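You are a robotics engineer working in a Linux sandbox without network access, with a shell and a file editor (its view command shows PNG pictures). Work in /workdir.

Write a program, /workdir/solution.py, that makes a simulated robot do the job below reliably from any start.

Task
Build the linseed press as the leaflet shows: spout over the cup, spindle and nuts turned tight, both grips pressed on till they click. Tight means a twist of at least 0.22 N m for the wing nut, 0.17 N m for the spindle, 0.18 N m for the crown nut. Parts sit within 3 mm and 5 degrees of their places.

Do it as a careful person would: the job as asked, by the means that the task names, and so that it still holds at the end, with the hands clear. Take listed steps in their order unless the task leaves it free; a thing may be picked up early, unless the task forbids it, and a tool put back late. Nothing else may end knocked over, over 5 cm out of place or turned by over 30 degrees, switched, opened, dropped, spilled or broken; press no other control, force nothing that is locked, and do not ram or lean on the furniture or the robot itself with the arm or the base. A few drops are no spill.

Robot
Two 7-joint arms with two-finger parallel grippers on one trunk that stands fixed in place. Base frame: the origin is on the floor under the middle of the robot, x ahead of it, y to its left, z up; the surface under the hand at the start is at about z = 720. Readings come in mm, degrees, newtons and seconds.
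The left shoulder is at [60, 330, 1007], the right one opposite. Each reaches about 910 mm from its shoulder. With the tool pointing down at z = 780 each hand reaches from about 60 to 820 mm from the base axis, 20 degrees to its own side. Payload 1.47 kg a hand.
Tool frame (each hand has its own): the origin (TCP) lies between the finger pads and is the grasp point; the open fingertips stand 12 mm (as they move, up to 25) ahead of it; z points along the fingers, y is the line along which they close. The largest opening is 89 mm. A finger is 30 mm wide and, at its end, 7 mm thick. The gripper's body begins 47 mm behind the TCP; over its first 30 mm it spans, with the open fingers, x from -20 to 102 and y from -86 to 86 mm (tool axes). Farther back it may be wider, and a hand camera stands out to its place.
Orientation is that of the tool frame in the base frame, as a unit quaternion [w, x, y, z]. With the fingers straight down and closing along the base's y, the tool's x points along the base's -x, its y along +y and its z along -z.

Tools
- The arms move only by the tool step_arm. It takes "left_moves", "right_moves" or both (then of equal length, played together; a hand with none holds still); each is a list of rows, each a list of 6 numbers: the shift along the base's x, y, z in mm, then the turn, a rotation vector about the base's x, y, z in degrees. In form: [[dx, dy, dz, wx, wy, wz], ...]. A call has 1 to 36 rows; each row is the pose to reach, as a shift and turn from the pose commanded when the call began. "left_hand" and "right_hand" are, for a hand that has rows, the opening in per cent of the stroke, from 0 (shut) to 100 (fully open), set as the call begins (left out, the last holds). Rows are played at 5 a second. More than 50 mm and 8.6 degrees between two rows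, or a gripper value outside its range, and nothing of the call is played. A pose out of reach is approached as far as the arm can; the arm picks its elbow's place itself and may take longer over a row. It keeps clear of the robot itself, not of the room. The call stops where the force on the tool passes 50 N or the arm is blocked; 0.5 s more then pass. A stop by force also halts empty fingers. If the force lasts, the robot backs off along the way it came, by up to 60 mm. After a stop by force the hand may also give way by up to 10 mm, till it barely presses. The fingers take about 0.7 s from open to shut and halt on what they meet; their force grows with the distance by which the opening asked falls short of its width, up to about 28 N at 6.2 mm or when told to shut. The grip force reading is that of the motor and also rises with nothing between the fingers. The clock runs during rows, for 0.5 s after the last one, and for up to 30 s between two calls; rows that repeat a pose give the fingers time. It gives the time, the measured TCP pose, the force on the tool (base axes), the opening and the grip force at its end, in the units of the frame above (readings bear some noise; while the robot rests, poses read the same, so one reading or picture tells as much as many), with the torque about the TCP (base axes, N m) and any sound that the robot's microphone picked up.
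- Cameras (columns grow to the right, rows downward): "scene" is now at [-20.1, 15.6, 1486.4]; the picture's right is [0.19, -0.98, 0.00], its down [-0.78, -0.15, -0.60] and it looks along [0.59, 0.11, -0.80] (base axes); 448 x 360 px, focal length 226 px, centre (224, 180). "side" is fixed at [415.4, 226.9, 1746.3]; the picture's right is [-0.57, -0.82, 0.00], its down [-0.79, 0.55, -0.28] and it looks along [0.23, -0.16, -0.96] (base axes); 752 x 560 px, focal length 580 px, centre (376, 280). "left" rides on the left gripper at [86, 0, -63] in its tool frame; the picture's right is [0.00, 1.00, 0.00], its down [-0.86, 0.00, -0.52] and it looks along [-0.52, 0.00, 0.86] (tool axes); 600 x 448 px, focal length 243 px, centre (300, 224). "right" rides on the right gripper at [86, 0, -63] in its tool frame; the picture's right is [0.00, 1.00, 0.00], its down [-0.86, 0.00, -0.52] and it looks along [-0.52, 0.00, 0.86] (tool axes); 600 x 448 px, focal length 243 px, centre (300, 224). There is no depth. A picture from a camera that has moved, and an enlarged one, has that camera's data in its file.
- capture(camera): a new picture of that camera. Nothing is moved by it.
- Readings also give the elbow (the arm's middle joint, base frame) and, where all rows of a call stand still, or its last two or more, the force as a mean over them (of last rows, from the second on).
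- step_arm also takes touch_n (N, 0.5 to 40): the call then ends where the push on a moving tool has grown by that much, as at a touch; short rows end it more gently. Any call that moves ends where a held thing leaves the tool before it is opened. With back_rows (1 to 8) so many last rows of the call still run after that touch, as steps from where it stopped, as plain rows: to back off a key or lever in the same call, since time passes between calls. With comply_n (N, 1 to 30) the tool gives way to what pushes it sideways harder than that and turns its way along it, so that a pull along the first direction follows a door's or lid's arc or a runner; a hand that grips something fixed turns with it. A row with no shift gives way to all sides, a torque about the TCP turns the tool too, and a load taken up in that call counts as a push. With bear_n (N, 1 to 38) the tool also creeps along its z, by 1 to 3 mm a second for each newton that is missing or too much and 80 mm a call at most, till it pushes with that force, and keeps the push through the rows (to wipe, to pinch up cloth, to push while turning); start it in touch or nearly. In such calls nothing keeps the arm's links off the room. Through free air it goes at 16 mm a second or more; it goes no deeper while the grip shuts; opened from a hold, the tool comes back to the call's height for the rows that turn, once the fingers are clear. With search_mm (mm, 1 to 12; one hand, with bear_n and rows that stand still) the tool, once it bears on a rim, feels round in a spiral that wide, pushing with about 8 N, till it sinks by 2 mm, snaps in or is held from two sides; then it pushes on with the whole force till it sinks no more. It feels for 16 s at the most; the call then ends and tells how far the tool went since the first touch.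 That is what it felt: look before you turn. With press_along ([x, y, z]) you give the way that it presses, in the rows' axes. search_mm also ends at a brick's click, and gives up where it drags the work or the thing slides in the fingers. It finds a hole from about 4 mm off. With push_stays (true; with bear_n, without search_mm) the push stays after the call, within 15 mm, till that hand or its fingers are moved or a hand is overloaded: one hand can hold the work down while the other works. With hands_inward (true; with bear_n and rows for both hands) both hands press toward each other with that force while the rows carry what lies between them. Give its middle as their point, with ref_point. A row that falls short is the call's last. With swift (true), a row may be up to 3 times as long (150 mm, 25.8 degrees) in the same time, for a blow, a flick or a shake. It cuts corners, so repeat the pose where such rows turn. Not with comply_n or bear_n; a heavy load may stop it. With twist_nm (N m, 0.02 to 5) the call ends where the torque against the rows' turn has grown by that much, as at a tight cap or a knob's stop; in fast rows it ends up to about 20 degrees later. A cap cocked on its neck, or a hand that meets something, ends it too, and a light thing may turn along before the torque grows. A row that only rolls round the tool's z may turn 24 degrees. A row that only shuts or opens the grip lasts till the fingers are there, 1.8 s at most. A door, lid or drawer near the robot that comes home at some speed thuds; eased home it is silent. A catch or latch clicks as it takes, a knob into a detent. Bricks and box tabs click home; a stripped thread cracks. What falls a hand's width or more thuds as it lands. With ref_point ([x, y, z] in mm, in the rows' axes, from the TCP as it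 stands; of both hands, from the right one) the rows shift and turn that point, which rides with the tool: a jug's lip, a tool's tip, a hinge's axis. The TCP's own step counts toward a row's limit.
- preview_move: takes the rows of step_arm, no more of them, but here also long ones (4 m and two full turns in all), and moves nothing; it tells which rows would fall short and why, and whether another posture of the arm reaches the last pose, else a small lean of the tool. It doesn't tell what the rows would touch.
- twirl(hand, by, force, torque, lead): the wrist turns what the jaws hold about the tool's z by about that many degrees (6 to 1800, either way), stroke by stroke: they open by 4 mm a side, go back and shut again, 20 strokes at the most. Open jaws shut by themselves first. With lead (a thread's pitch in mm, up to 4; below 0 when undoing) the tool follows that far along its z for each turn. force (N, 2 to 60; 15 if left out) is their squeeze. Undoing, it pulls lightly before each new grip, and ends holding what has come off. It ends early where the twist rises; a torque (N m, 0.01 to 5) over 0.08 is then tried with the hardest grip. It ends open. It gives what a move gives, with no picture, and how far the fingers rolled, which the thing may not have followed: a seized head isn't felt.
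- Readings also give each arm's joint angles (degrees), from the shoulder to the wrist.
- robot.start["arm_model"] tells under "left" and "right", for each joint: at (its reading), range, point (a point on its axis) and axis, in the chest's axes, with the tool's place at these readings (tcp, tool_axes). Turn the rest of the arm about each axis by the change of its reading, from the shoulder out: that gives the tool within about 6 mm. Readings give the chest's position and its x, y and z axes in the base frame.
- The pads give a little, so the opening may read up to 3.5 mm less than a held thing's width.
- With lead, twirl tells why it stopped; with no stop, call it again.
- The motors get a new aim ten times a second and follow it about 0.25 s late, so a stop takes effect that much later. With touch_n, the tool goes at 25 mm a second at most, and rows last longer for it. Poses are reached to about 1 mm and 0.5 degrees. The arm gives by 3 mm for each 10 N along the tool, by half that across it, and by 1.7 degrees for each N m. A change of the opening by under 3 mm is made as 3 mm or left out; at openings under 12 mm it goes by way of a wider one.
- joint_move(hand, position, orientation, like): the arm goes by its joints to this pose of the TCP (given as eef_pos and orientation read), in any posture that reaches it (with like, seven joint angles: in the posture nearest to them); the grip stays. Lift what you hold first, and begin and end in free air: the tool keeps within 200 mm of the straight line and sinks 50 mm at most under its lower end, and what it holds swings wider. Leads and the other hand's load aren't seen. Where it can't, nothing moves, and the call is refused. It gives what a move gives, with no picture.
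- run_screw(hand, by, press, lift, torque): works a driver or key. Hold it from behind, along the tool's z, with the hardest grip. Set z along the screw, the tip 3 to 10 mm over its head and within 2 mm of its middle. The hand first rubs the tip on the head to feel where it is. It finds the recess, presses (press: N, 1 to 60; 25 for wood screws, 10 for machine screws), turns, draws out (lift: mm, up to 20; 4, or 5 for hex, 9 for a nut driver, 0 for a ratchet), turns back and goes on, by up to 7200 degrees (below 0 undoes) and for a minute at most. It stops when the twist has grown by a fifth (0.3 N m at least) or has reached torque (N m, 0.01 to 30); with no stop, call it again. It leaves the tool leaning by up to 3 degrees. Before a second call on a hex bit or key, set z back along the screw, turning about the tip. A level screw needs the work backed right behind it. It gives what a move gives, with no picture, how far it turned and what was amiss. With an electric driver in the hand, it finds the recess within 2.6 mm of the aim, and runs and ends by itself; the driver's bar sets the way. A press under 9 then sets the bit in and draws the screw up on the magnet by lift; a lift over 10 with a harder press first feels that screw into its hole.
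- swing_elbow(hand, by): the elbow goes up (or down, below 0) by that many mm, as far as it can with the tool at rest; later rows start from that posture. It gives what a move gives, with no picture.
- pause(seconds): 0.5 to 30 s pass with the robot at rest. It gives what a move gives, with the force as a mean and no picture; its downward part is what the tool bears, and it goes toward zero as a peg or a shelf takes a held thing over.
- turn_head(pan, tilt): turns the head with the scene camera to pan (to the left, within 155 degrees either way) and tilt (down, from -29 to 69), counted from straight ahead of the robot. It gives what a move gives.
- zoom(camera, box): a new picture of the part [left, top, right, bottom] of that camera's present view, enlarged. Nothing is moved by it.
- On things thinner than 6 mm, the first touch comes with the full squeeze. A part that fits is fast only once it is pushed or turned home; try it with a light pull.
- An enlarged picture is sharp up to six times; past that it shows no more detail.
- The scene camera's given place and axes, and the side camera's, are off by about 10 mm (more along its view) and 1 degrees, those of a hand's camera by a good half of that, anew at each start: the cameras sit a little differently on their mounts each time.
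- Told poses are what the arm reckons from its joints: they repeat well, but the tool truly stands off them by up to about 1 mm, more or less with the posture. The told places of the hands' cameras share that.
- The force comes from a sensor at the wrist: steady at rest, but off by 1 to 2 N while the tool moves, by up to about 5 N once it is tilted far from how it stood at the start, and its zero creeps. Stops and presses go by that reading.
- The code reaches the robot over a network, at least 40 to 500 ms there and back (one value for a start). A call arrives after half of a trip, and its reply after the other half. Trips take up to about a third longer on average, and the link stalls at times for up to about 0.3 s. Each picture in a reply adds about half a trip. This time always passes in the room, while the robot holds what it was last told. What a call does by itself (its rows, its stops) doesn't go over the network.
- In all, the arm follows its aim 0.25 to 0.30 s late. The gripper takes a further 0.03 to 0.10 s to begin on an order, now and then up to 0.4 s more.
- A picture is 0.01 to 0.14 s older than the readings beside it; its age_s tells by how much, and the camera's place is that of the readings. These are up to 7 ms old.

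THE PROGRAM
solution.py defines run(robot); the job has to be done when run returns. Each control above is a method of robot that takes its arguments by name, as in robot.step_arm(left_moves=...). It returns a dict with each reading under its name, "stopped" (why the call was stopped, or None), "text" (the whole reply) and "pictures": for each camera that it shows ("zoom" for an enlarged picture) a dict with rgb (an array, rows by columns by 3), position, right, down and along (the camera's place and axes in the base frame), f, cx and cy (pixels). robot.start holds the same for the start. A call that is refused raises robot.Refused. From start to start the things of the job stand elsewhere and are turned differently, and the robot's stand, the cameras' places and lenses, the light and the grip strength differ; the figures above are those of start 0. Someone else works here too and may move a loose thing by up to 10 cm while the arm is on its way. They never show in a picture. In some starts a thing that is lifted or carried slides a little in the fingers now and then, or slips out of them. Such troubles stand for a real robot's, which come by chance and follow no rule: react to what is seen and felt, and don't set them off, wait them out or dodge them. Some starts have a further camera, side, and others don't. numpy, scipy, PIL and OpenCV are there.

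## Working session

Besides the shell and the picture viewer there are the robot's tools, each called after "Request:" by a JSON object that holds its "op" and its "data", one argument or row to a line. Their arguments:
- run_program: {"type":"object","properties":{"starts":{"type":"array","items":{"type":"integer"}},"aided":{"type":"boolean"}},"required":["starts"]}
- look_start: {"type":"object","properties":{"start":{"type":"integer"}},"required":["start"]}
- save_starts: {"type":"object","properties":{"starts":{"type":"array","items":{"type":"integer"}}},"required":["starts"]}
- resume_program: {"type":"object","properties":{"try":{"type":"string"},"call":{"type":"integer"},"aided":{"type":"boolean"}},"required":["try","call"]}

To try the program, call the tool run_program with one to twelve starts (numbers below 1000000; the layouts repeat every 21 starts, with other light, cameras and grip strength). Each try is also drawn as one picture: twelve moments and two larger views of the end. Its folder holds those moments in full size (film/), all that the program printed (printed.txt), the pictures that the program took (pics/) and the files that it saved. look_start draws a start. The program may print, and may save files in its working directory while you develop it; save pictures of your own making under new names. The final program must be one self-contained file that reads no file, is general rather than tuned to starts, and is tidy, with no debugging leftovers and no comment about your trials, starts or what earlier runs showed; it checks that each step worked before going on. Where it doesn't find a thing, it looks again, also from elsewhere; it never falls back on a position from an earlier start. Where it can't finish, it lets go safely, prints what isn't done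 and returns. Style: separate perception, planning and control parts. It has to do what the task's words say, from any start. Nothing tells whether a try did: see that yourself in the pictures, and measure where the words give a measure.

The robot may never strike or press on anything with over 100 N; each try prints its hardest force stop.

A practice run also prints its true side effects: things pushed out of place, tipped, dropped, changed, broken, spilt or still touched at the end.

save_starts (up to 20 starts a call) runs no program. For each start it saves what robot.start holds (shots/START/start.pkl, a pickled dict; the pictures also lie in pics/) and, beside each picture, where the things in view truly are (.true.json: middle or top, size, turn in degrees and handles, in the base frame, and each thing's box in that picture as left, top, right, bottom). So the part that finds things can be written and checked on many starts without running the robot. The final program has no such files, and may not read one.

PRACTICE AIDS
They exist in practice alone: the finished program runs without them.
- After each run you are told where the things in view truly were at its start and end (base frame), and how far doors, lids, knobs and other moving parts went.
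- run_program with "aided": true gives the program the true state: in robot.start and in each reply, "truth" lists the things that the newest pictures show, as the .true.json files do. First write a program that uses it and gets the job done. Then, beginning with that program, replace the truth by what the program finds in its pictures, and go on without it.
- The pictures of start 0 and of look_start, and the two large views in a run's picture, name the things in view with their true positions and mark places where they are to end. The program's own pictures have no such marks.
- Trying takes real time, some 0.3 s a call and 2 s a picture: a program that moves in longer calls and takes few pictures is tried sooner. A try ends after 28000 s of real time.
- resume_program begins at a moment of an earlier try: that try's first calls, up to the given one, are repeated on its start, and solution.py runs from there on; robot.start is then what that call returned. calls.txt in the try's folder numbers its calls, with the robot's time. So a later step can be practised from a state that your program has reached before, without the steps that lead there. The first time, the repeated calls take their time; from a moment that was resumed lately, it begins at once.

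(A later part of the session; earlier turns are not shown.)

```bash
cd /workdir; cat src/a_* src/b_*
```

```text
import collections
import contextlib
import copy
import functools
import itertools
import re

import cv2
import numpy as np
from scipy.spatial.transform import Rotation

# =============================================================================
# Geometry: poses are 4x4 matrices, lengths are mm and angles are degrees
# =============================================================================

X, Y, Z = np.eye(3)


def norm(v):
    return float(np.linalg.norm(v))


def unit(v):
    v = np.asarray(v, float)
    return v / np.maximum(np.linalg.norm(v, axis=-1, keepdims=True), 1e-12)


def wrap(angle, period=360.0):
    return (angle + period / 2) % period - period / 2


def bearing(v):
    return float(np.degrees(np.arctan2(v[1], v[0])))


def heading(angle):
    return np.array([np.cos(np.radians(angle)), np.sin(np.radians(angle)), 0.0])


def angle_between(a, b):
    return float(np.degrees(np.arccos(np.clip(unit(a) @ unit(b), -1, 1))))


def rotation(vector):
    """The matrix of a rotation vector."""
    return cv2.Rodrigues(np.radians(np.asarray(vector, float)))[0]


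def rotation_vector(matrix):
    return np.degrees(Rotation.from_matrix(matrix[:3, :3]).as_rotvec())


def frame(position=(0, 0, 0), axes=None):
    pose = np.eye(4)
    pose[:3, 3] = position
    if axes is not None:
        pose[:3, :3] = axes[:3, :3]
    return pose


def shift(x=0.0, y=0.0, z=0.0):
    return frame((x, y, z))


def turn(x=0.0, y=0.0, z=0.0):
    return frame(axes=rotation((x, y, z)))


def inverse(pose):
    back = pose[:3, :3].T
    return frame(-back @ pose[:3, 3], back)


def thinned(points, spacing):
    """One point from each cube of that size."""
    return points[np.unique((points // spacing) @ (1.0, 4096.0, 4096.0 ** 2), return_index=True)[1]]


def apply(pose, points):
    return np.asarray(points, float) @ pose[:3, :3].T + pose[:3, 3]


def moved(pose, by):
    return frame(pose[:3, 3] + by, pose)


def turned_about(pose, pivot, vector):
    """The pose after a turn by a rotation vector about a point, both in the base frame."""
    matrix = rotation(vector)
    return frame(pivot + matrix @ (pose[:3, 3] - pivot), matrix @ pose[:3, :3])


def swing(source, target):
    """The shortest rotation vector that takes one direction to another."""
    return unit(np.cross(source, target)) * angle_between(source, target)


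def between(a, b, share):
    """The pose at a share of the straight way from a to b."""
    vector = rotation_vector(b[:3, :3] @ a[:3, :3].T)
    return frame(a[:3, 3] + share * (b[:3, 3] - a[:3, 3]), rotation(vector * share) @ a[:3, :3])


def distance(a, b):
    """How far two poses are apart, as a length and an angle."""
    return norm(a[:3, 3] - b[:3, 3]), norm(rotation_vector(a[:3, :3] @ b[:3, :3].T))


def lean(pose):
    return angle_between(pose[:3, 2], Z)


def yaw(pose):
    return bearing(pose[:3, 0])


class Solid:
    """A convex or hollow piece of a shape, described by a flat outline in its own frame."""

    SKIN = 0.25  # a ray is hidden only where it runs deeper than this through the solid

    def __init__(self, outline, low, high, place, drawn, opaque=True):
        self.outline = np.array(outline, float)
        self.low, self.high = np.array(low, float), np.array(high, float)
        self.place = np.eye(4) if place is None else place
        self.back = inverse(self.place)
        self.drawn, self.opaque = drawn, opaque
        self.cell = max(0.1, np.ptp(self.outline, axis=0).max() / 700)
        self.corner = self.outline.min(0) - 1
        raster = np.zeros(((self.outline.max(0) + 1 - self.corner) / self.cell).astype(int)[::-1], np.uint8)
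        cv2.fillPoly(raster, [np.round((self.outline - self.corner) / self.cell).astype(np.int32)], 1)
        self.raster = cv2.distanceTransform(raster, cv2.DIST_L2, 3) * self.cell > self.SKIN + self.cell

    def placed(self, pose):
        other = copy.copy(self)
        other.place = pose @ self.place
        other.back = inverse(other.place)
        return other

    def rim(self, step):
        """Evenly spread points on the flat outline."""
        return np.vstack([np.linspace(a, b, int(norm(b - a) / step) + 1, endpoint=False)
                          for a, b in zip(self.outline, np.roll(self.outline, -1, 0))])

    def covers(self, a, b):
        rows, columns = self.raster.shape
        i = np.clip(((a - self.corner[0]) / self.cell + 0.5).astype(int), 0, columns - 1)
        j = np.clip(((b - self.corner[1]) / self.cell + 0.5).astype(int), 0, rows - 1)
        return self.raster[j, i]

    def hides(self, points, eye):
        """Which of the points cannot be seen from the eye, both in the shape's frame."""
        start = apply(self.back, points)
        ray = apply(self.back, eye) - start
        ray[np.abs(ray) < 1e-9] = 1e-9
        a, b = (self.low - start) / ray, (self.high - start) / ray
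        enter = np.maximum(np.minimum(a, b).max(1), 0)
        leave = np.minimum(np.maximum(a, b).min(1), 1)
        hidden = leave > enter
        if hidden.any():
            steps = enter[hidden, None] + (leave - enter)[hidden, None] * np.linspace(0.01, 0.99, 28) ** 1.4
            hidden[hidden] = self.inside(start[hidden, None] + steps[..., None] * ray[hidden, None]).any(1)
        return hidden

    @staticmethod
    def line(a, b, step):
        count = max(1, int(norm(b - a) / step))
        share = (np.arange(count)[:, None] + 0.5) / count
        return a + share * (b - a), np.tile(unit(b - a), (count, 1))

    def edges(self, eye, step):
        """Points and tangents on the sharp edges and on the silhouette, in the shape's frame."""
        pieces = self.local_edges(apply(self.back, eye), step) if self.drawn else []
        if not pieces:
            return np.zeros((0, 3)), np.zeros((0, 3))
        points, tangents = (np.vstack(column) for column in zip(*pieces))
        return apply(self.place, points), tangents @ self.place[:3, :3].T


class Lathe(Solid):
    """A profile of (radius, z) corners turned about z. A third entry marks a corner as smooth."""

    def __init__(self, profile, place=None, drawn=True):
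        self.sharp = [corner[:2] for corner in profile if len(corner) == 2 and corner[0] > 0]
        outline = np.array([corner[:2] for corner in profile], float)
        self.sides = [(a, b) for a, b in zip(outline[:-1], outline[1:]) if b[1] > a[1] and a[0] + b[0] > 0]
        radius = outline[:, 0].max()
        low, high = (-radius, -radius, outline[:, 1].min()), (radius, radius, outline[:, 1].max())
        outline = outline.copy()
        outline[outline[:, 0] == 0, 0] = -1
        super().__init__(outline, low, high, place, drawn)

    def inside(self, p):
        return self.covers(np.hypot(p[..., 0], p[..., 1]), p[..., 2])

    def surface(self, step):
        rings = []
        for radius, z in self.rim(step):
            angles = np.linspace(0, 2 * np.pi, int(2 * np.pi * max(radius, 0) / step) + 1, endpoint=False)
            rings.append(np.column_stack([radius * np.cos(angles), radius * np.sin(angles), 0 * angles + z]))
        return apply(self.place, np.vstack(rings))

    def local_edges(self, eye, step):
        pieces = []
        for radius, z in self.sharp:
            angles = np.linspace(0, 2 * np.pi, max(8, int(2 * np.pi * radius / step)), endpoint=False)
            c, s = np.cos(angles), np.sin(angles)
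            pieces.append((np.column_stack([radius * c, radius * s, 0 * c + z]), np.column_stack([-s, c, 0 * c])))
        for (r0, z0), (r1, z1) in self.sides:
            cosine = (r0 + (r1 - r0) / (z1 - z0) * (eye[2] - z0)) / max(np.hypot(eye[0], eye[1]), 1e-6)
            if abs(cosine) < 1 and np.hypot(r1 - r0, z1 - z0) > step / 2:
                for sign in (1, -1):
                    radial = heading(bearing(eye) + sign * np.degrees(np.arccos(cosine)))
                    pieces.append(self.line(r0 * radial + z0 * Z, r1 * radial + z1 * Z, step))
        return pieces


class Prism(Solid):
    """An outline of (x, y) corners drawn out along z."""

    def __init__(self, outline, bottom, top, place=None, drawn=True, opaque=True):
        outline = np.array(outline, float)
        super().__init__(outline, (*outline.min(0), bottom), (*outline.max(0), top), place, drawn, opaque)

    def inside(self, p):
        level = (p[..., 2] > self.low[2] + self.SKIN) & (p[..., 2] < self.high[2] - self.SKIN)
        return level & self.covers(p[..., 0], p[..., 1])

    def surface(self, step):
        cap = np.mgrid[self.low[0]:self.high[0]:step, self.low[1]:self.high[1]:step].reshape(2, -1).T
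        cap, rim = cap[self.covers(*cap.T)], self.rim(step)
        levels = np.linspace(self.low[2], self.high[2], int((self.high[2] - self.low[2]) / step) + 2)
        layers = [(rim, z) for z in levels] + [(cap, levels[0]), (cap, levels[-1])]
        return apply(self.place, np.vstack([np.column_stack([flat, np.full(len(flat), z)]) for flat, z in layers]))

    def local_edges(self, eye, step):
        corners = np.column_stack([self.outline, np.zeros(len(self.outline))])
        bottom, top = self.low[2] * Z, self.high[2] * Z
        pieces = []
        for before, corner, after in zip(np.roll(corners, 1, 0), corners, np.roll(corners, -1, 0)):
            if norm(after - corner) > step / 2:
                pieces += [self.line(corner + level, after + level, step) for level in (bottom, top)]
            facing = [np.cross(side, eye - corner)[2] > 0 for side in (corner - before, after - corner)]
            if facing[0] != facing[1] or angle_between(corner - before, after - corner) > 40:
                pieces.append(self.line(corner + bottom, corner + top, step))
        return pieces


def block(xs, ys, zs, place=None, **looks):
    return Prism([(xs[0], ys[0]), (xs[1], ys[0]), (xs[1], ys[1]), (xs[0], ys[1])], *zs, place, **looks)


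def rounded(corners, radius):
    """A convex, anticlockwise outline with its corners rounded."""
    corners = np.array(corners, float)
    outline = []
    for before, corner, after in zip(np.roll(corners, 1, 0), corners, np.roll(corners, -1, 0)):
        first = bearing(corner - before) - 90
        sweep = wrap(bearing(after - corner) - 90 - first)
        centre = corner - heading(first + sweep / 2)[:2] * radius / np.cos(np.radians(sweep / 2))
        outline += [centre + radius * heading(a)[:2] for a in np.linspace(first, first + sweep, 5)]
    return outline


class Shape:
    """A union of solids."""

    def __init__(self, *solids):
        self.solids = solids
        corners = np.vstack([apply(s.place, list(itertools.product(*zip(s.low, s.high)))) for s in solids])
        self.low, self.high = corners.min(0), corners.max(0)
        self.middle = (self.low + self.high) / 2
        self.radius = norm(self.high - self.low) / 2
        self.corners = np.array(list(itertools.product(*zip(self.low, self.high))))

    def hides(self, points, eye):
        hidden = np.zeros(len(points), bool)
        for solid in self.solids:
            if solid.opaque:
                hidden[~hidden] = solid.hides(points[~hidden], eye)
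        return hidden

    def surface(self):
        return np.vstack([solid.surface(1.2) for solid in self.solids]).astype(np.float32)

    def placed(self, pose):
        return [solid.placed(pose) for solid in self.solids]

    def edges(self, eye, step):
        points, tangents = zip(*(solid.edges(eye, step) for solid in self.solids))
        return np.vstack(points), np.vstack(tangents)


# =============================================================================
# The kit and the hand: shapes in their own frames, z up as the leaflet draws them
# =============================================================================

TABLE = 720.0
ROD_X, ROD_TOP, SEAT_Y = 68.0, 182.0, -79.0
PIN_X, PIN_TOP = 52.0, 28.0
RACK_PEG_X, RACK_TOP = 60.0, 12.0


class Hold:
    """Where the fingers may close on a part: along a span of the z axis of a frame that stands at place in it.

    turns lists the ways that the fingers may close, counted from that frame's y; None allows all.
    With wall, they close on a wall that far from the axis.
    """

    def __init__(self, width, span, place=np.eye(4), turns=None, cost=0.0, wall=0.0):
        self.width, self.span, self.place, self.cost, self.wall = width, span, place, cost, wall
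        self.turns = range(0, 360, 15) if turns is None else [a + half for a in turns for half in (0, 180)]


class Kind:
    """A sort of part.

    period: after how many degrees about z it looks the same again, 0 if it is round.
    handles: holds by which it can be drawn over the table, but not lifted.
    rests: the turns about x that it can lie in; the first `usual` of them are those of a kit laid out.
    staged: those in which it may be set down between two grasps; from these it tips into the next lower rest.
    two_ended: it is the same upside down. soft: it bears only a light grip.
    """

    def __init__(self, name, solids, colour, count=1, period=0, holds=(), handles=(), rests=(0,), usual=1,
                 staged=(0, 25, 90), two_ended=False, soft=False):
        self.name, self.colour, self.count, self.period = name, colour, count, period
        self.shape, self.holds, self.handles = Shape(*solids), holds, handles
        self.rests, self.usual, self.staged, self.two_ended, self.soft = rests, usual, staged, two_ended, soft

    def resting(self, x, y, angle, rest=0, spin=0):
        """The pose on the table with the part's middle over x, y."""
        pose = turn(z=angle) @ turn(x=rest) @ turn(z=spin)
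        middle = apply(pose, self.shape.middle)
        return moved(pose, (x - middle[0], y - middle[1], TABLE - self.depth(rest, spin)))

    @functools.cache
    def depth(self, rest, spin):
        return float(apply(turn(x=rest) @ turn(z=spin), self.shape.surface)[:, 2].min())

    def settled(self, pose):
        """The pose that the part tips into when it is let go on the table like this."""
        rest = max((rest for rest in self.rests if rest < lean(pose) + 8), default=lean(pose))
        if lean(pose) - rest < 8:
            return pose
        pose = turned_about(pose, pose[:3, 3], unit(swing(pose[:3, 2], Z)) * (lean(pose) - rest))
        return moved(pose, (TABLE - apply(pose, self.shape.surface)[:, 2].min()) * Z)

    def headings(self, rest, step):
        """The turns about the vertical that look different in that rest."""
        period = self.period if rest % 180 == 0 else 360
        return np.arange(0, period, step) if period else [0]


def both_ends(make):
    return [make(turn(z=angle)) for angle in (0, 180)]


BASE = Kind("base", [
    Prism(rounded([(-97.8, 57.8), (-97.8, -29.8), (-49.7, -107.8), (49.7, -107.8), (97.8, -29.8), (97.8, 57.8)], 15),
          1.5, 13.7),
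    *both_ends(lambda end: Lathe([(0, 12), (3.9, 12, 0), (3.9, 180), (3, ROD_TOP), (0, ROD_TOP)], end @ shift(ROD_X))),
    Lathe([(0, -0.5), (18, -0.5, 0), (18, 46, 0), (48, 46, 0), (48, 51.7), (0, 51.7)]),
    Lathe([(22.2, 14), (25.3, 14, 0), (25.3, 18.4), (23.8, 18.4), (22.2, 17, 0)], shift(y=SEAT_Y)),
    *[block((42.6, 46.5), (-6, 6), (51, 57.5), turn(z=angle), drawn=False) for angle in (90, 20, 160, -38, -142)],
    *[block(xs, (-48, -43), (51, 57.5), drawn=False) for xs in ((-15, -10.5), (10.5, 15))],
], "green", period=360)

RACK = Kind("rack", [
    block((-85, 85), (-28, 28), (0, 11)),
    Lathe([(6.6, 11, 0), (11.9, 11, 0), (11.9, 40.5), (6.6, 40.5)]),
    *both_ends(lambda end: Lathe([(0, 11), (4, 11), (4, 52), (0, 52)], end @ shift(RACK_PEG_X), drawn=False)),
], "wood", period=180)

CUP = Kind("cup", [
    Lathe([(0, 0), (19, 0), (21, 2), (21, 31.9), (19.4, 33), (17.9, 31.9), (17.9, 3, 0), (0, 3)]),
], "steel", holds=[Hold(42, (3, 31))], rests=(0, 90, 180))

PAN = Kind("pan", [
    Lathe([(0, 0), (42, 0), (42, 17.1), (39, 17.1), (39, 3), (5, 3), (5, 8.7), (3.5, 11.2), (0, 11.2)]),
    *[block(xs, (-65.8, -41), (0, 17.1)) for xs in ((-9.6, -6.9), (6.9, 9.6))],
    block((-9.6, 9.6), (-65.8, -41), (0, 3), drawn=False),
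], "steel", period=360, rests=(0, 180),
    holds=[Hold(84, (1, 17), turns=range(45, 136, 15)), Hold(7.4, (5, 17), cost=8, wall=38.3)])

PLATE = Kind("plate", [
    Lathe([(5.5, 0), (21.6, 0), (21.6, 10.4), (20.1, 12), (18.3, 12), (17.3, 11, 0), (16.4, 12), (12.4, 12),
           (11.4, 11, 0), (10.4, 12), (5.5, 12)]),
], "brass", holds=[Hold(43.2, (0.5, 10.4))], rests=(0, 180, 90))

RING = Kind("ring", [
    Lathe([(22.2, 4.7), (25.6, 4.7, 0), (25.6, 0), (29.2, 0), (29.2, 17.1), (28.5, 17.9), (25.2, 17.9), (25.2, 20.8),
           (24.2, 21.8), (23.2, 21.8), (22.2, 20.8)]),
], "steel", count=3, holds=[Hold(58.4, (0.5, 17))], rests=(0, 180, 90))

PUCK = Kind("puck", [
    Lathe([(0, 0), (19.7, 0, 0), (20.8, 1.2), (20.8, 22.8), (19.7, 24), (0, 24)]),
], "wood", holds=[Hold(41.6, (2, 22))], rests=(0, 90), two_ended=True, soft=True)

PISTON = Kind("piston", [
    Lathe([(0, 0), (20.3, 0, 0), (21.7, 1.5), (21.7, 19), (20.7, 20), (12, 20, 0), (12, 35), (11, 36, 0), (0, 36)]),
], "green", holds=[Hold(24, (21, 35)), Hold(43.4, (2, 19), cost=2)], rests=(0, 90, 180, 122))

PILLAR = Kind("pillar", [
    Lathe([(4.55, 1.5), (6.1, 0), (10, 0), (10, 125), (6.1, 125), (4.55, 123.5)]),
], "steel", count=2, holds=[Hold(20, (95, 124)), Hold(20, (60, 90), cost=2)], rests=(90, 0), usual=0, staged=(0, 90),
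    two_ended=True)

CROSSHEAD = Kind("crosshead", [
    *both_ends(lambda end: Lathe([(4.7, 0), (14, 0), (14, 17.6), (4.7, 17.6)], end @ shift(ROD_X))),
    *both_ends(lambda end: Prism([(14, 0), (58, 0), (58, 14.5), (14, 20.5)], -9, 9, end @ turn(x=90))),
    Lathe([(6.5, 0), (17, 0), (17, 23.6), (8, 23.6), (6.5, 22.2)]),
], "green", period=180, rests=(0, 90, 180), staged=(0, 50, 90, 115),
    holds=[Hold(34, (1, 23), turns=(-15, 0, 15)), *[Hold(18, (1, 16), shift(x), turns=(0,), cost=6) for x in (-36, 36)],
           Hold(23.6, (-16, 16), shift(z=11.8) @ turn(x=90), turns=(0,))],
    handles=[Hold(28, (1, 17), shift(x), turns=range(-45, 46, 15)) for x in (-ROD_X, ROD_X)])

WASHER = Kind("washer", [
    Lathe([(4.55, 1.05), (5.55, 0), (12, 0), (12, 6), (5.55, 6), (4.55, 4.95)]),
], "steel", count=2, holds=[Hold(24, (0, 6))], two_ended=True)

WING_NUT = Kind("wing nut", [
    Lathe([(4.3, 0), (9.1, 0), (9.1, 11.6), (4.3, 11.6)]),
    *both_ends(lambda end: Prism([(8, 0.6), (9.3, 0.6), (19.7, 12.8), (19.1, 19.1), (14.2, 19.8), (7.9, 11.6)],
                                 -1.7, 1.7, end @ turn(x=90))),
], "brass", count=2, period=180, rests=(0, 132, 90, 180), staged=(0, 25, 38, 90, 132),
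    holds=[Hold(18.2, (0, 11.5), turns=(0,)), Hold(18.2, (0, 11.5), turns=(-20, 20), cost=5),
           Hold(39.4, (12, 19), turns=(90,), cost=8)])

SPINDLE_BODY = Lathe([(0, 0), (3, 0), (4.8, 3.1, 0), (4.8, 23, 0), (5.85, 23), (5.85, 53, 0), (12.8, 53, 0), (13.8, 54.1),
                      (13.8, 66.1, 0), (12.8, 67.2), (2.9, 67.2, 0), (2.9, 90.2, 0), (2, 91.5), (0, 91.5)])
SPINDLE = Kind("spindle", [
    SPINDLE_BODY, Lathe([(0, 67), (6, 67, 0), (6, 78.8, 0), (0, 78.8)], drawn=False),
], "steel", holds=[Hold(27.8, (54, 66)), Hold(11.7, (14, 51), cost=5)], rests=(80, 114), staged=(80,))
SPINDLE_WITH_DRIVE = Shape(SPINDLE_BODY, block((-5.9, 5.9), (-3.9, 3.9), (67.2, 78.6)))

BAR = Kind("bar", [
    *both_ends(lambda end: Lathe([(0, 0), (12, 0), (12, 11), (4, 11, 0), (4, 26.3), (3, PIN_TOP), (0, PIN_TOP)],
                                 end @ shift(PIN_X))),
    *both_ends(lambda end: Prism([(12, -8.45), (44, -6.3), (44, 6.3), (12, 8.45)], 0, 11.9, end)),
    block((-13.3, 13.3), (-11.4, 11.4), (0, 11.9)),
    block((-6.45, 6.45), (-4.5, 4.5), (6, 11.9), opaque=False),
], "green", period=180, rests=(0, 90, 118), staged=(0, 20, 50, 90),
    holds=[Hold(22.8, (0.5, 11.5), turns=(0,)), *[Hold(8, (13, 26), shift(x), cost=12) for x in (-PIN_X, PIN_X)],
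           Hold(11.9, (-11, 11), shift(z=5.95) @ turn(x=90), turns=(0,))])

CROWN = Kind("crown nut", [
    Lathe([(3.2, 10), (3.2, 0), (13.4, 0), (13.4, 15.3), (11, 18, 0), (6, 20.3, 0), (0, 21)]),
], "brass", holds=[Hold(26.8, (0.5, 15))], rests=(0, 90, 180))

GRIP = Kind("grip", [
    Lathe([(0, 17), (4.2, 17, 0), (4.2, 1.2), (5.5, 0), (9.5, 0), (11.5, 18), (11.5, 28, 0), (9, 33), (0, 33)]),
], "wood", count=2, holds=[Hold(23, (17, 29))], rests=(90, 83.7, 0, 180), usual=2, staged=(0, 90))

KINDS = [BASE, RACK, CROSSHEAD, BAR, PISTON, PLATE, CROWN, WING_NUT, PUCK, GRIP, PAN, RING, CUP, WASHER, SPINDLE, PILLAR]

STROKE = 88.8
CAMERA_MOUNT = frame((86, 0, -63), np.array([[0, 1, 0], [-0.85618, 0, -0.51668], [-0.51668, 0, 0.85618]]).T)
PAD_HALF, PAD_SETBACK, PAD_LENGTH = 14.65, 1.55, 37.4


def fingertip(opening):
    """How far the fingertips stand ahead of the TCP."""
    return np.sqrt(55 ** 2 - (opening / 2 - 9) ** 2) - 30.45


FINGER = Shape(
    Prism(rounded([(-PAD_HALF, -38.95), (PAD_HALF, -38.95), (PAD_HALF, -PAD_SETBACK), (-PAD_HALF, -PAD_SETBACK)], 3),
          -2.1, -0.06),
    Prism([(-15.8, -40.1), (15.8, -40.1)] + rounded([(-15.8, -40), (15.8, -40), (15.8, 0), (-15.8, 0)], 4.2)[10:],
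          -7.07, -2.1),
    block((-7.7, 7.7), (-40, -11.55), (-14.04, -7.07)),
    block((-12, 12), (-62, -33), (-28, -7.5), drawn=False),
    block((-8, 8), (-56, -40.6), (-25, -3), drawn=False),
)


def finger_shape(opening):
    """Both fingers in the tool frame."""
    return Shape(*[solid for side in (0, 180)
                   for solid in FINGER.placed(turn(z=side) @ shift(0, opening / 2, fingertip(opening)) @ turn(x=90))])
```

```bash
cd /workdir; cat src/h_* src/i_* src/j_*
```

```text
# =============================================================================
# Control: the arms
# =============================================================================

class Trouble(Exception):
    """A step did not go as planned; the job looks again and tries anew."""


class OutOfSight(Trouble):
    """No camera can be brought to see a spot."""


class Link:
    """The robot, with the newest readings that it sent and the number of clicks that it has heard."""

    def __init__(self, robot):
        self.robot, self.readings, self.clicks = robot, robot.start, 0

    def call(self, control, **arguments):
        try:
            self.readings = getattr(self.robot, control)(**arguments)
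        except self.robot.Refused as refusal:
            raise Trouble(f"{control} was refused: {refusal}") from refusal
        self.clicks += bool(re.search("heard:.*(click|snap)", self.readings["text"]))
        return self.readings


class Arm:
    """One arm with its hand and camera."""

    def __init__(self, link, side):
        self.link, self.side = link, side
        self.chain = Chain(link.robot.start, side)
        self.eye = Eye(link.robot, self)
        self.aim = self.pose

    def reading(self, name):
        return np.array(self.link.readings[f"{self.side}_{name}"], float)

    @property
    def pose(self):
        return frame(self.reading("eef_pos"), Rotation.from_quat(np.roll(self.reading("orientation"), -1)).as_matrix())

    @property
    def width(self):
        return float(self.reading("gripper_width"))

    @property
    def force(self):
        return self.reading("contact_force")

    @property
    def twist(self):
        """The torque that holds the tool back from turning clockwise, seen from above."""
        return float(self.reading("moment")[2])

    def act(self, control, aim=None, **arguments):
        """Makes a call that moves this arm towards aim. Tells why it was stopped, or None."""
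        reply = self.link.call(control, **arguments)
        fell_short = aim is not None and "out of reach" in reply["text"]
        self.aim = self.pose if reply["stopped"] or fell_short or aim is None else aim
        if fell_short and max(distance(self.pose, aim)) > 4:
            return reply["stopped"] or "the arm does not reach that far"
        return reply["stopped"]

    def play(self, rows, opening=None, **options):
        """Plays rows of shifts and turns."""
        rows = np.round(rows, 3)
        options[f"{self.side}_moves"] = rows.tolist()
        if opening is not None:
            options[f"{self.side}_hand"] = float(np.clip(100 * opening / STROKE, 0, 100))
        aim = frame(self.aim[:3, 3] + rows[-1, :3], rotation(rows[-1, 3:]) @ self.aim[:3, :3])
        return self.act("step_arm", None if "bear_n" in options else aim, **options)

    def move(self, goal, stride=35.0, settle=0, **options):
        """Goes straight to a pose, by at most stride in each row, and rests there for `settle` rows."""
        while True:
            way = np.append(goal[:3, 3] - self.aim[:3, 3], rotation_vector(goal @ inverse(self.aim)))
            count = int(max(norm(way[:3]) / stride, norm(way[3:]) / 7.5)) + 1
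            shares = np.minimum(np.arange(1, count + settle + 1) / count, 1)
            stopped = self.play(np.outer(shares, way)[:36], **options)
            if stopped or count <= 36:
                return stopped

    def rise(self, height, stride=25.0, **options):
        return self.move(moved(self.aim, height * Z), stride, **options)

    @property
    def roll_left(self):
        """How far the wrist can still turn clockwise, seen from above, with some to spare."""
        return 140 - self.chain.roll_sense * float(self.reading("joint angles")[6])

    def roll(self, angle, sink=0.0, stride=18.0, **options):
        """Turns clockwise, seen from above, about the tool's own axis."""
        count = int(abs(angle) / stride) + 1
        return self.play(np.outer(np.arange(1, count + 1) / count, [0, 0, -sink, *(angle * self.aim[:3, 2])]), **options)

    def open_to(self, opening):
        return self.play(np.zeros((1, 6)), opening)

    def shut_on(self, width):
        """Shuts the fingers. Tells whether they have met something of that width."""
        self.open_to(0)
        return -4.5 < self.width - width < 2

    def shut_slowly(self):
        """Shuts the fingers in small steps, as long as they press on nothing. Tells whether they got shut."""
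        for opening in [*np.arange(self.width - 10, 12, -10), 0]:
            self.open_to(opening)
            if self.width > opening + 6 or norm(self.force) > 14:
                break
        return norm(self.force) <= 14

    def pinch(self, width):
        """Takes something soft of that width with a few newtons, closing in the smallest steps. Tells whether it is felt."""
        for squeeze in (1.9, 2.9, 3.9):
            for gap in (6.2, 3.1, 0):
                self.play(np.zeros((3, 6)), width - squeeze + gap)
            if self.reading("gripper_force") > 0.9:
                return self.width - width < 2
        return False

    def swing(self, goal, angles, splits=2):
        """Goes by the joints, in two halves where the whole way is refused."""
        quaternion = np.roll(Rotation.from_matrix(goal[:3, :3]).as_quat(), 1)
        try:
            return self.act("joint_move", goal, hand=self.side, position=goal[:3, 3].tolist(),
                            orientation=quaternion.tolist(), like=angles.tolist())
        except Trouble:
            if not splits:
                raise
        half = (self.reading("joint angles") + angles) / 2
        return (self.swing(self.chain.forward(half[None])[0][0], half, splits - 1)
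                or self.swing(goal, angles, splits - 1))

    def swing_to(self, goal):
        return self.swing(goal, self.chain.solve([goal])[0][0])


# =============================================================================
# Perception: what is known of the table, kept up to date
# =============================================================================

BENCH_LOW, BENCH_HIGH = np.array([210.0, -620.0]), np.array([1020.0, 620.0])


class Scene:
    """The base with the parts built onto it, the things that lie about, and the unknown rest.

    lost lists the parts that have to be sought.
    """

    def __init__(self):
        self.base = None
        self.built = []
        self.loose = []
        self.lost = []
        self.unknown = np.full(np.round((MAP_HIGH - MAP_LOW) / COARSE).astype(int), TABLE + TALLEST, np.float32)

    @property
    def things(self):
        return [self.base] * bool(self.base) + self.built + self.loose

    def terrain(self, *without):
        """The heights of all things; a lost part counts both where it last was and where it last rested."""
        ghosts = [apply(pose, thing.kind.shape.surface) for thing in self.lost for pose in (thing.pose, thing.rested)]
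        return Terrain(self.unknown, ghosts + [thing.points for thing in self.things if thing not in without])

    def blockers(self, *without):
        return [(thing.kind.shape, thing.pose) for thing in self.things if thing not in without]

    def missing(self):
        """How many things of each kind are not accounted for."""
        counts = {kind: kind.count - sum(thing.kind is kind for thing in self.things) for kind in KINDS}
        return {kind: count for kind, count in counts.items() if count > 0}

    def add(self, thing):
        """Notes a loose thing, in the place of the unknown lump that it may have been."""
        self.loose.append(thing)
        points = thing.points
        ground = np.zeros(self.unknown.shape, np.uint8)
        ground[Terrain.cells(points, COARSE)] = 1
        self.unknown[(cv2.dilate(ground, np.ones((7, 7))) > 0) & (self.unknown < points[:, 2].max() + 40)] = TABLE

    def lose(self, thing):
        for things in (self.loose, self.built):
            if thing in things:
                things.remove(thing)
        self.lost.append(thing)

    def move_base(self, pose):
        before = self.base.pose
        self.base.rest_at(pose)
        for thing in self.built:
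            thing.rest_at(self.base.pose @ inverse(before) @ thing.pose)

    def is_cluttered(self, spot):
        return self.unknown[Terrain.cells(spot, COARSE)] > TABLE

    def score_in(self, views, thing):
        """How well the best of the views bears a thing out, or None if none of them has it in sight."""
        scores = []
        for view in views:
            if view.shows(apply(thing.pose, thing.kind.shape.corners)).all():
                piece = view.around(thing.points[::20], 25)
                piece.blockers = view.blockers[:1] + self.blockers(thing)
                if piece.hidden(thing.points[::40]).mean() < 0.4:
                    scores.append(refine([piece], thing.kind.shape, thing.pose, (2, 2, 1, 0, 0, 0)).score)
        return max(scores, default=None)

    def take_stock(self, views, except_for=None):
        """Forgets the things that are gone from their places, and adds the missing ones that the views show."""
        self.loose = [thing for thing in self.loose if (self.score_in(views, thing) or 1) > 0.42]
        wanted = {kind: count for kind, count in self.missing().items() if kind is not except_for}
        candidates = []
        for view in views:
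            view.blockers[1:] = self.blockers()
            candidates += sight(view, colours(view), list(wanted), BENCH_LOW, BENCH_HIGH)
        for thing in choose(candidates, wanted, self.things):
            if thing.kind is BASE:
                self.base = thing
            else:
                self.add(thing)
            if thing.kind is RACK:
                pillars = [Thing(PILLAR, thing.pose @ shift(x, 0, RACK_TOP)) for x in (-RACK_PEG_X, RACK_PEG_X)]
                pillars.sort(key=lambda pillar: -(self.score_in(views, pillar) or 0))
                self.loose += pillars[:self.missing().get(PILLAR, 0)]

    def hints(self, views, kind, near):
        """The spots at which the views show something like a part of this kind, likeliest first."""
        found = []
        for view in views:
            view.blockers[1:] = self.blockers()
            found += [(4 * (0.75 - thing.score), np.append(thing.middle[:2], TABLE))
                      for thing in sight(view, colours(view), [kind], BENCH_LOW, BENCH_HIGH, tumbled=True) if thing.score > 0.4]
            found += [(cost, spot) for cost, spot in strays(view, kind, self.things)
                      if np.all(np.clip(spot[:2], BENCH_LOW, BENCH_HIGH) == spot[:2])]
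        spots = []
        for _, spot in sorted(found, key=lambda entry: entry[0] + 2 * self.is_cluttered(entry[1]) + norm((entry[1] - near)[:2]) / 250):
            if all(norm(spot - other) > 20 for other in spots):
                spots.append(spot)
        return spots

    def look_at(self, eye, thing):
        """A close look for a loose thing about where it was. Tells whether it is there."""
        kind, tipped = thing.kind, 10 < lean(thing.pose) < 170
        view = eye.close_up(thing.points[::20], 16, self.blockers(thing))
        turns = (0, -10, 10) if kind.period or tipped else (0,)
        fit = follow(view, kind.shape, thing.pose, 12, on_table_slack(kind, thing.pose), turns)
        if tipped or kind is PILLAR:
            fit = refine([view], kind.shape, fit.pose, (2, 2, 1.5, 4, 4, 4 * bool(kind.period)), fit.pose)
        there = fit.score * colour_share(view, kind, fit.pose) ** 0.5 > (0.42 if thing.studied or kind.soft else 0.56)
        if there:
            thing.rest_at(fit.pose)
        return there

    def look_at_press(self, eye, blockers):
        """Follows the base if it is well in sight, and evens out small differences. False if it is not about where it was."""
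        points = self.base.points[::200]
        if eye.share_in_view(points) < 0.6:
            return True
        view = eye.close_up(points, 15, self.blockers(self.base) + blockers)
        fit = refine([view], BASE.shape, self.base.pose, (3, 3, 0.7, 0, 0, 1.5))
        if fit.score < 0.6:
            fit = follow(view, BASE.shape, self.base.pose, 20, (3, 3, 0.7, 0, 0, 2), range(-9, 10, 3))
        length, angle = distance(fit.pose, self.base.pose)
        if fit.points > 250 and fit.score > 0.62:
            self.move_base(between(self.base.pose, fit.pose, 1 if length > 4.5 or angle > 2.5 else 0.3))
        return fit.points <= 250 or fit.sure


# =============================================================================
# Planning: the leaflet
# =============================================================================

HOVER = 20.0  # mm between a part and its guide while the hand looks at both
ROD = Shape(Lathe([(0, 120), (3.9, 120, 0), (3.9, 180), (3, ROD_TOP), (0, ROD_TOP)]))
RODS = Shape(*[solid for x in (-ROD_X, ROD_X) for solid in ROD.placed(shift(x))])
DRIVE = Shape(Lathe([(0, 78), (2.9, 78), (2.9, 91.5), (0, 91.5)], drawn=False), SPINDLE_WITH_DRIVE.solids[1])

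# travel: from where the thread first bears to the seat. enough: the twist that the task asks for.
# aim: the twist to go for. stroke and opening: how the fingers get round the part for a new grip.
Thread = collections.namedtuple("Thread", "pitch travel enough aim stroke opening")
WING_NUT_THREAD = Thread(1.25, 7.8, 0.22, 0.42, 180, 50)
SPINDLE_THREAD = Thread(1.75, 10, 0.17, 0.33, 280, 40)
CROWN_THREAD = Thread(1.0, 6.3, 0.18, 0.33, 280, 40)


class Step:
    """One part to fit.

    guide is the shape that leads it in; that stands at place in the frame of the part of step `on`,
    or of the base. seat is the part's pose in the guide's frame; the two first meet `entry` over it.
    The hand brings the part down to `short` over its seat; from there it drops, or is screwed or pressed.
    turned is a shape that shows how the guide has been left turned by the screwing before.
    """

    def __init__(self, kind, guide, seat, entry, on=None, place=np.eye(4), short=0.0, thread=None, snaps=False, turned=None):
        self.kind, self.guide, self.seat, self.entry, self.on, self.place = kind, guide, seat, entry, on, place
        self.short, self.thread, self.snaps, self.turned = thread.travel if thread else short, thread, snaps, turned
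        self.drops = bool(short) and not snaps
        self.period = 0 if thread else kind.period

    def carrier(self, scene):
        return scene.base if self.on is None else scene.built[self.on]

    def guide_pose(self, scene):
        return self.carrier(scene).pose @ self.place

    def seat_pose(self, scene):
        return self.guide_pose(scene) @ self.seat

    def site(self, scene):
        return Site(alike(self.period, self.seat_pose(scene)), self.entry + HOVER - self.short, RELEASE_GAPS,
                    steepest=61.0, short=self.short)

    def height_of(self, pose, scene):
        """How far over its seat a part with this pose is on its guide, or None if it is not on it."""
        seat, middle = self.seat_pose(scene), self.kind.shape.middle
        offset = apply(pose, middle) - apply(frame(seat[:3, 3], pose if self.kind.period else seat), middle)
        tilt = min(lean(pose), 180 - lean(pose)) if self.kind.two_ended else lean(pose)
        askew = self.period and abs(wrap(yaw(pose) - yaw(seat), self.period)) > 8
        return None if norm(offset[:2]) > 7 or tilt > 7 or askew else offset[2]


ROD_PLACES = [shift(x) for x in (-ROD_X, ROD_X)]
STEPS = [
    Step(CUP, BASE.shape, shift(0, SEAT_Y, 13.7), 5),
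    Step(PAN, BASE.shape, shift(z=51.7), 6, short=2),
    Step(PLATE, PAN.shape, shift(z=3), 14, on=1, short=3),
    Step(RING, PLATE.shape, shift(), 14, on=2, short=4.5),
    Step(PUCK, RING.shape, shift(z=12), 10, on=3),
    Step(RING, RING.shape, shift(z=17.9), 18, on=3),
    Step(RING, RING.shape, shift(z=17.9), 4, on=5),
    Step(PISTON, RING.shape, shift(z=0.2), 22, on=6),
    *[Step(PILLAR, ROD, shift(z=13.7), ROD_TOP - 13.7, place=place) for place in ROD_PLACES],
    Step(CROSSHEAD, RODS, shift(z=138.7), ROD_TOP - 138.7),
    *[Step(WASHER, ROD, shift(z=156.3), ROD_TOP - 156.3, place=place) for place in ROD_PLACES],
    *[Step(WING_NUT, ROD, shift(z=162.6), ROD_TOP - 162.6, place=place, thread=WING_NUT_THREAD) for place in ROD_PLACES],
    Step(SPINDLE, CROSSHEAD.shape, shift(z=-10.5), 34, on=10, thread=SPINDLE_THREAD),
    Step(BAR, SPINDLE_WITH_DRIVE, shift(z=67.2), 24.3, on=15, turned=DRIVE),
    Step(CROWN, SPINDLE_WITH_DRIVE, shift(z=79.1), 12.4, on=15, thread=CROWN_THREAD),
    Step(GRIP, BAR.shape, shift(-PIN_X, 0, 11), PIN_TOP - 11, on=16, short=2.5, snaps=True, turned=BAR.shape),
    Step(GRIP, BAR.shape, shift(PIN_X, 0, 11), PIN_TOP - 11, on=16, short=2.5, snaps=True),
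]


def hemmed_in(scene, chains, kinds):
    """The loose parts of these kinds that no hand could take in their turn, with the press grown in the way."""
    later, found = copy.copy(scene), []
    later.built, later.loose = list(scene.built), [thing for thing in scene.loose if thing.kind is RACK]
    for step in STEPS[len(scene.built):]:
        last_of_its_kind = all(other.kind is not step.kind for other in STEPS[len(later.built) + 1:])
        for thing in scene.loose if last_of_its_kind and step.kind in kinds else ():
            if thing.kind is step.kind and norm((thing.middle - scene.base.middle)[:2]) < 240:
                terrain = later.terrain()
                if not plan_transfer(thing.kind, picking_site(thing, terrain), staging_site(thing, terrain), terrain, chains, 45):
                    found.append(thing)
        later.built.append(Thing(step.kind, step.seat_pose(later)))
        if step.kind is BAR:
            later.lost = [Thing(BAR, later.built[-1].pose @ turn(z=angle)) for angle in (45, 90, 135)]
    return found


def base_haul(scene, chains):
    """Where no hand could turn a nut on the far rod: a haul that draws the base a little nearer by the other one."""
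    near, far = sorted((apply(scene.base.pose @ place, (0, 0, 0)) for place in ROD_PLACES),
                       key=lambda rod: min(norm((rod - chain.shoulder)[:2]) for chain in chains.values()))
    side = min(chains, key=lambda side: norm((far - chains[side].shoulder)[:2]))
    inward, lengths = -heading(bearing(far - chains[side].shoulder)), np.arange(0, 60, 2)
    uprights = np.vstack([fingertips_at(far + length * inward + (ROD_TOP + HOVER) * Z, 20, (bearing(inward),)) for length in lengths])
    within = np.isfinite(chains[side].solve(uprights)[1])
    if within[0]:
        return None
    way = min(lengths[np.argmax(within) or -1] + 14, 49) * inward
    points = scene.base.points
    terrain = Terrain(scene.unknown, [points[np.linalg.norm((points - near)[:, :2], axis=1) > 6], *(thing.points for thing in scene.loose)])
    poses = fingertips_at(near + (ROD_TOP - 60) * Z, 8, bearing(inward) + np.array([90, -90]))
    found = best_reach(poses, 0, 30, terrain, {side: chains[side]}, ((0, 0, 70), way))
    return found and Haul(side, poses[found[1]], 30, way)
```

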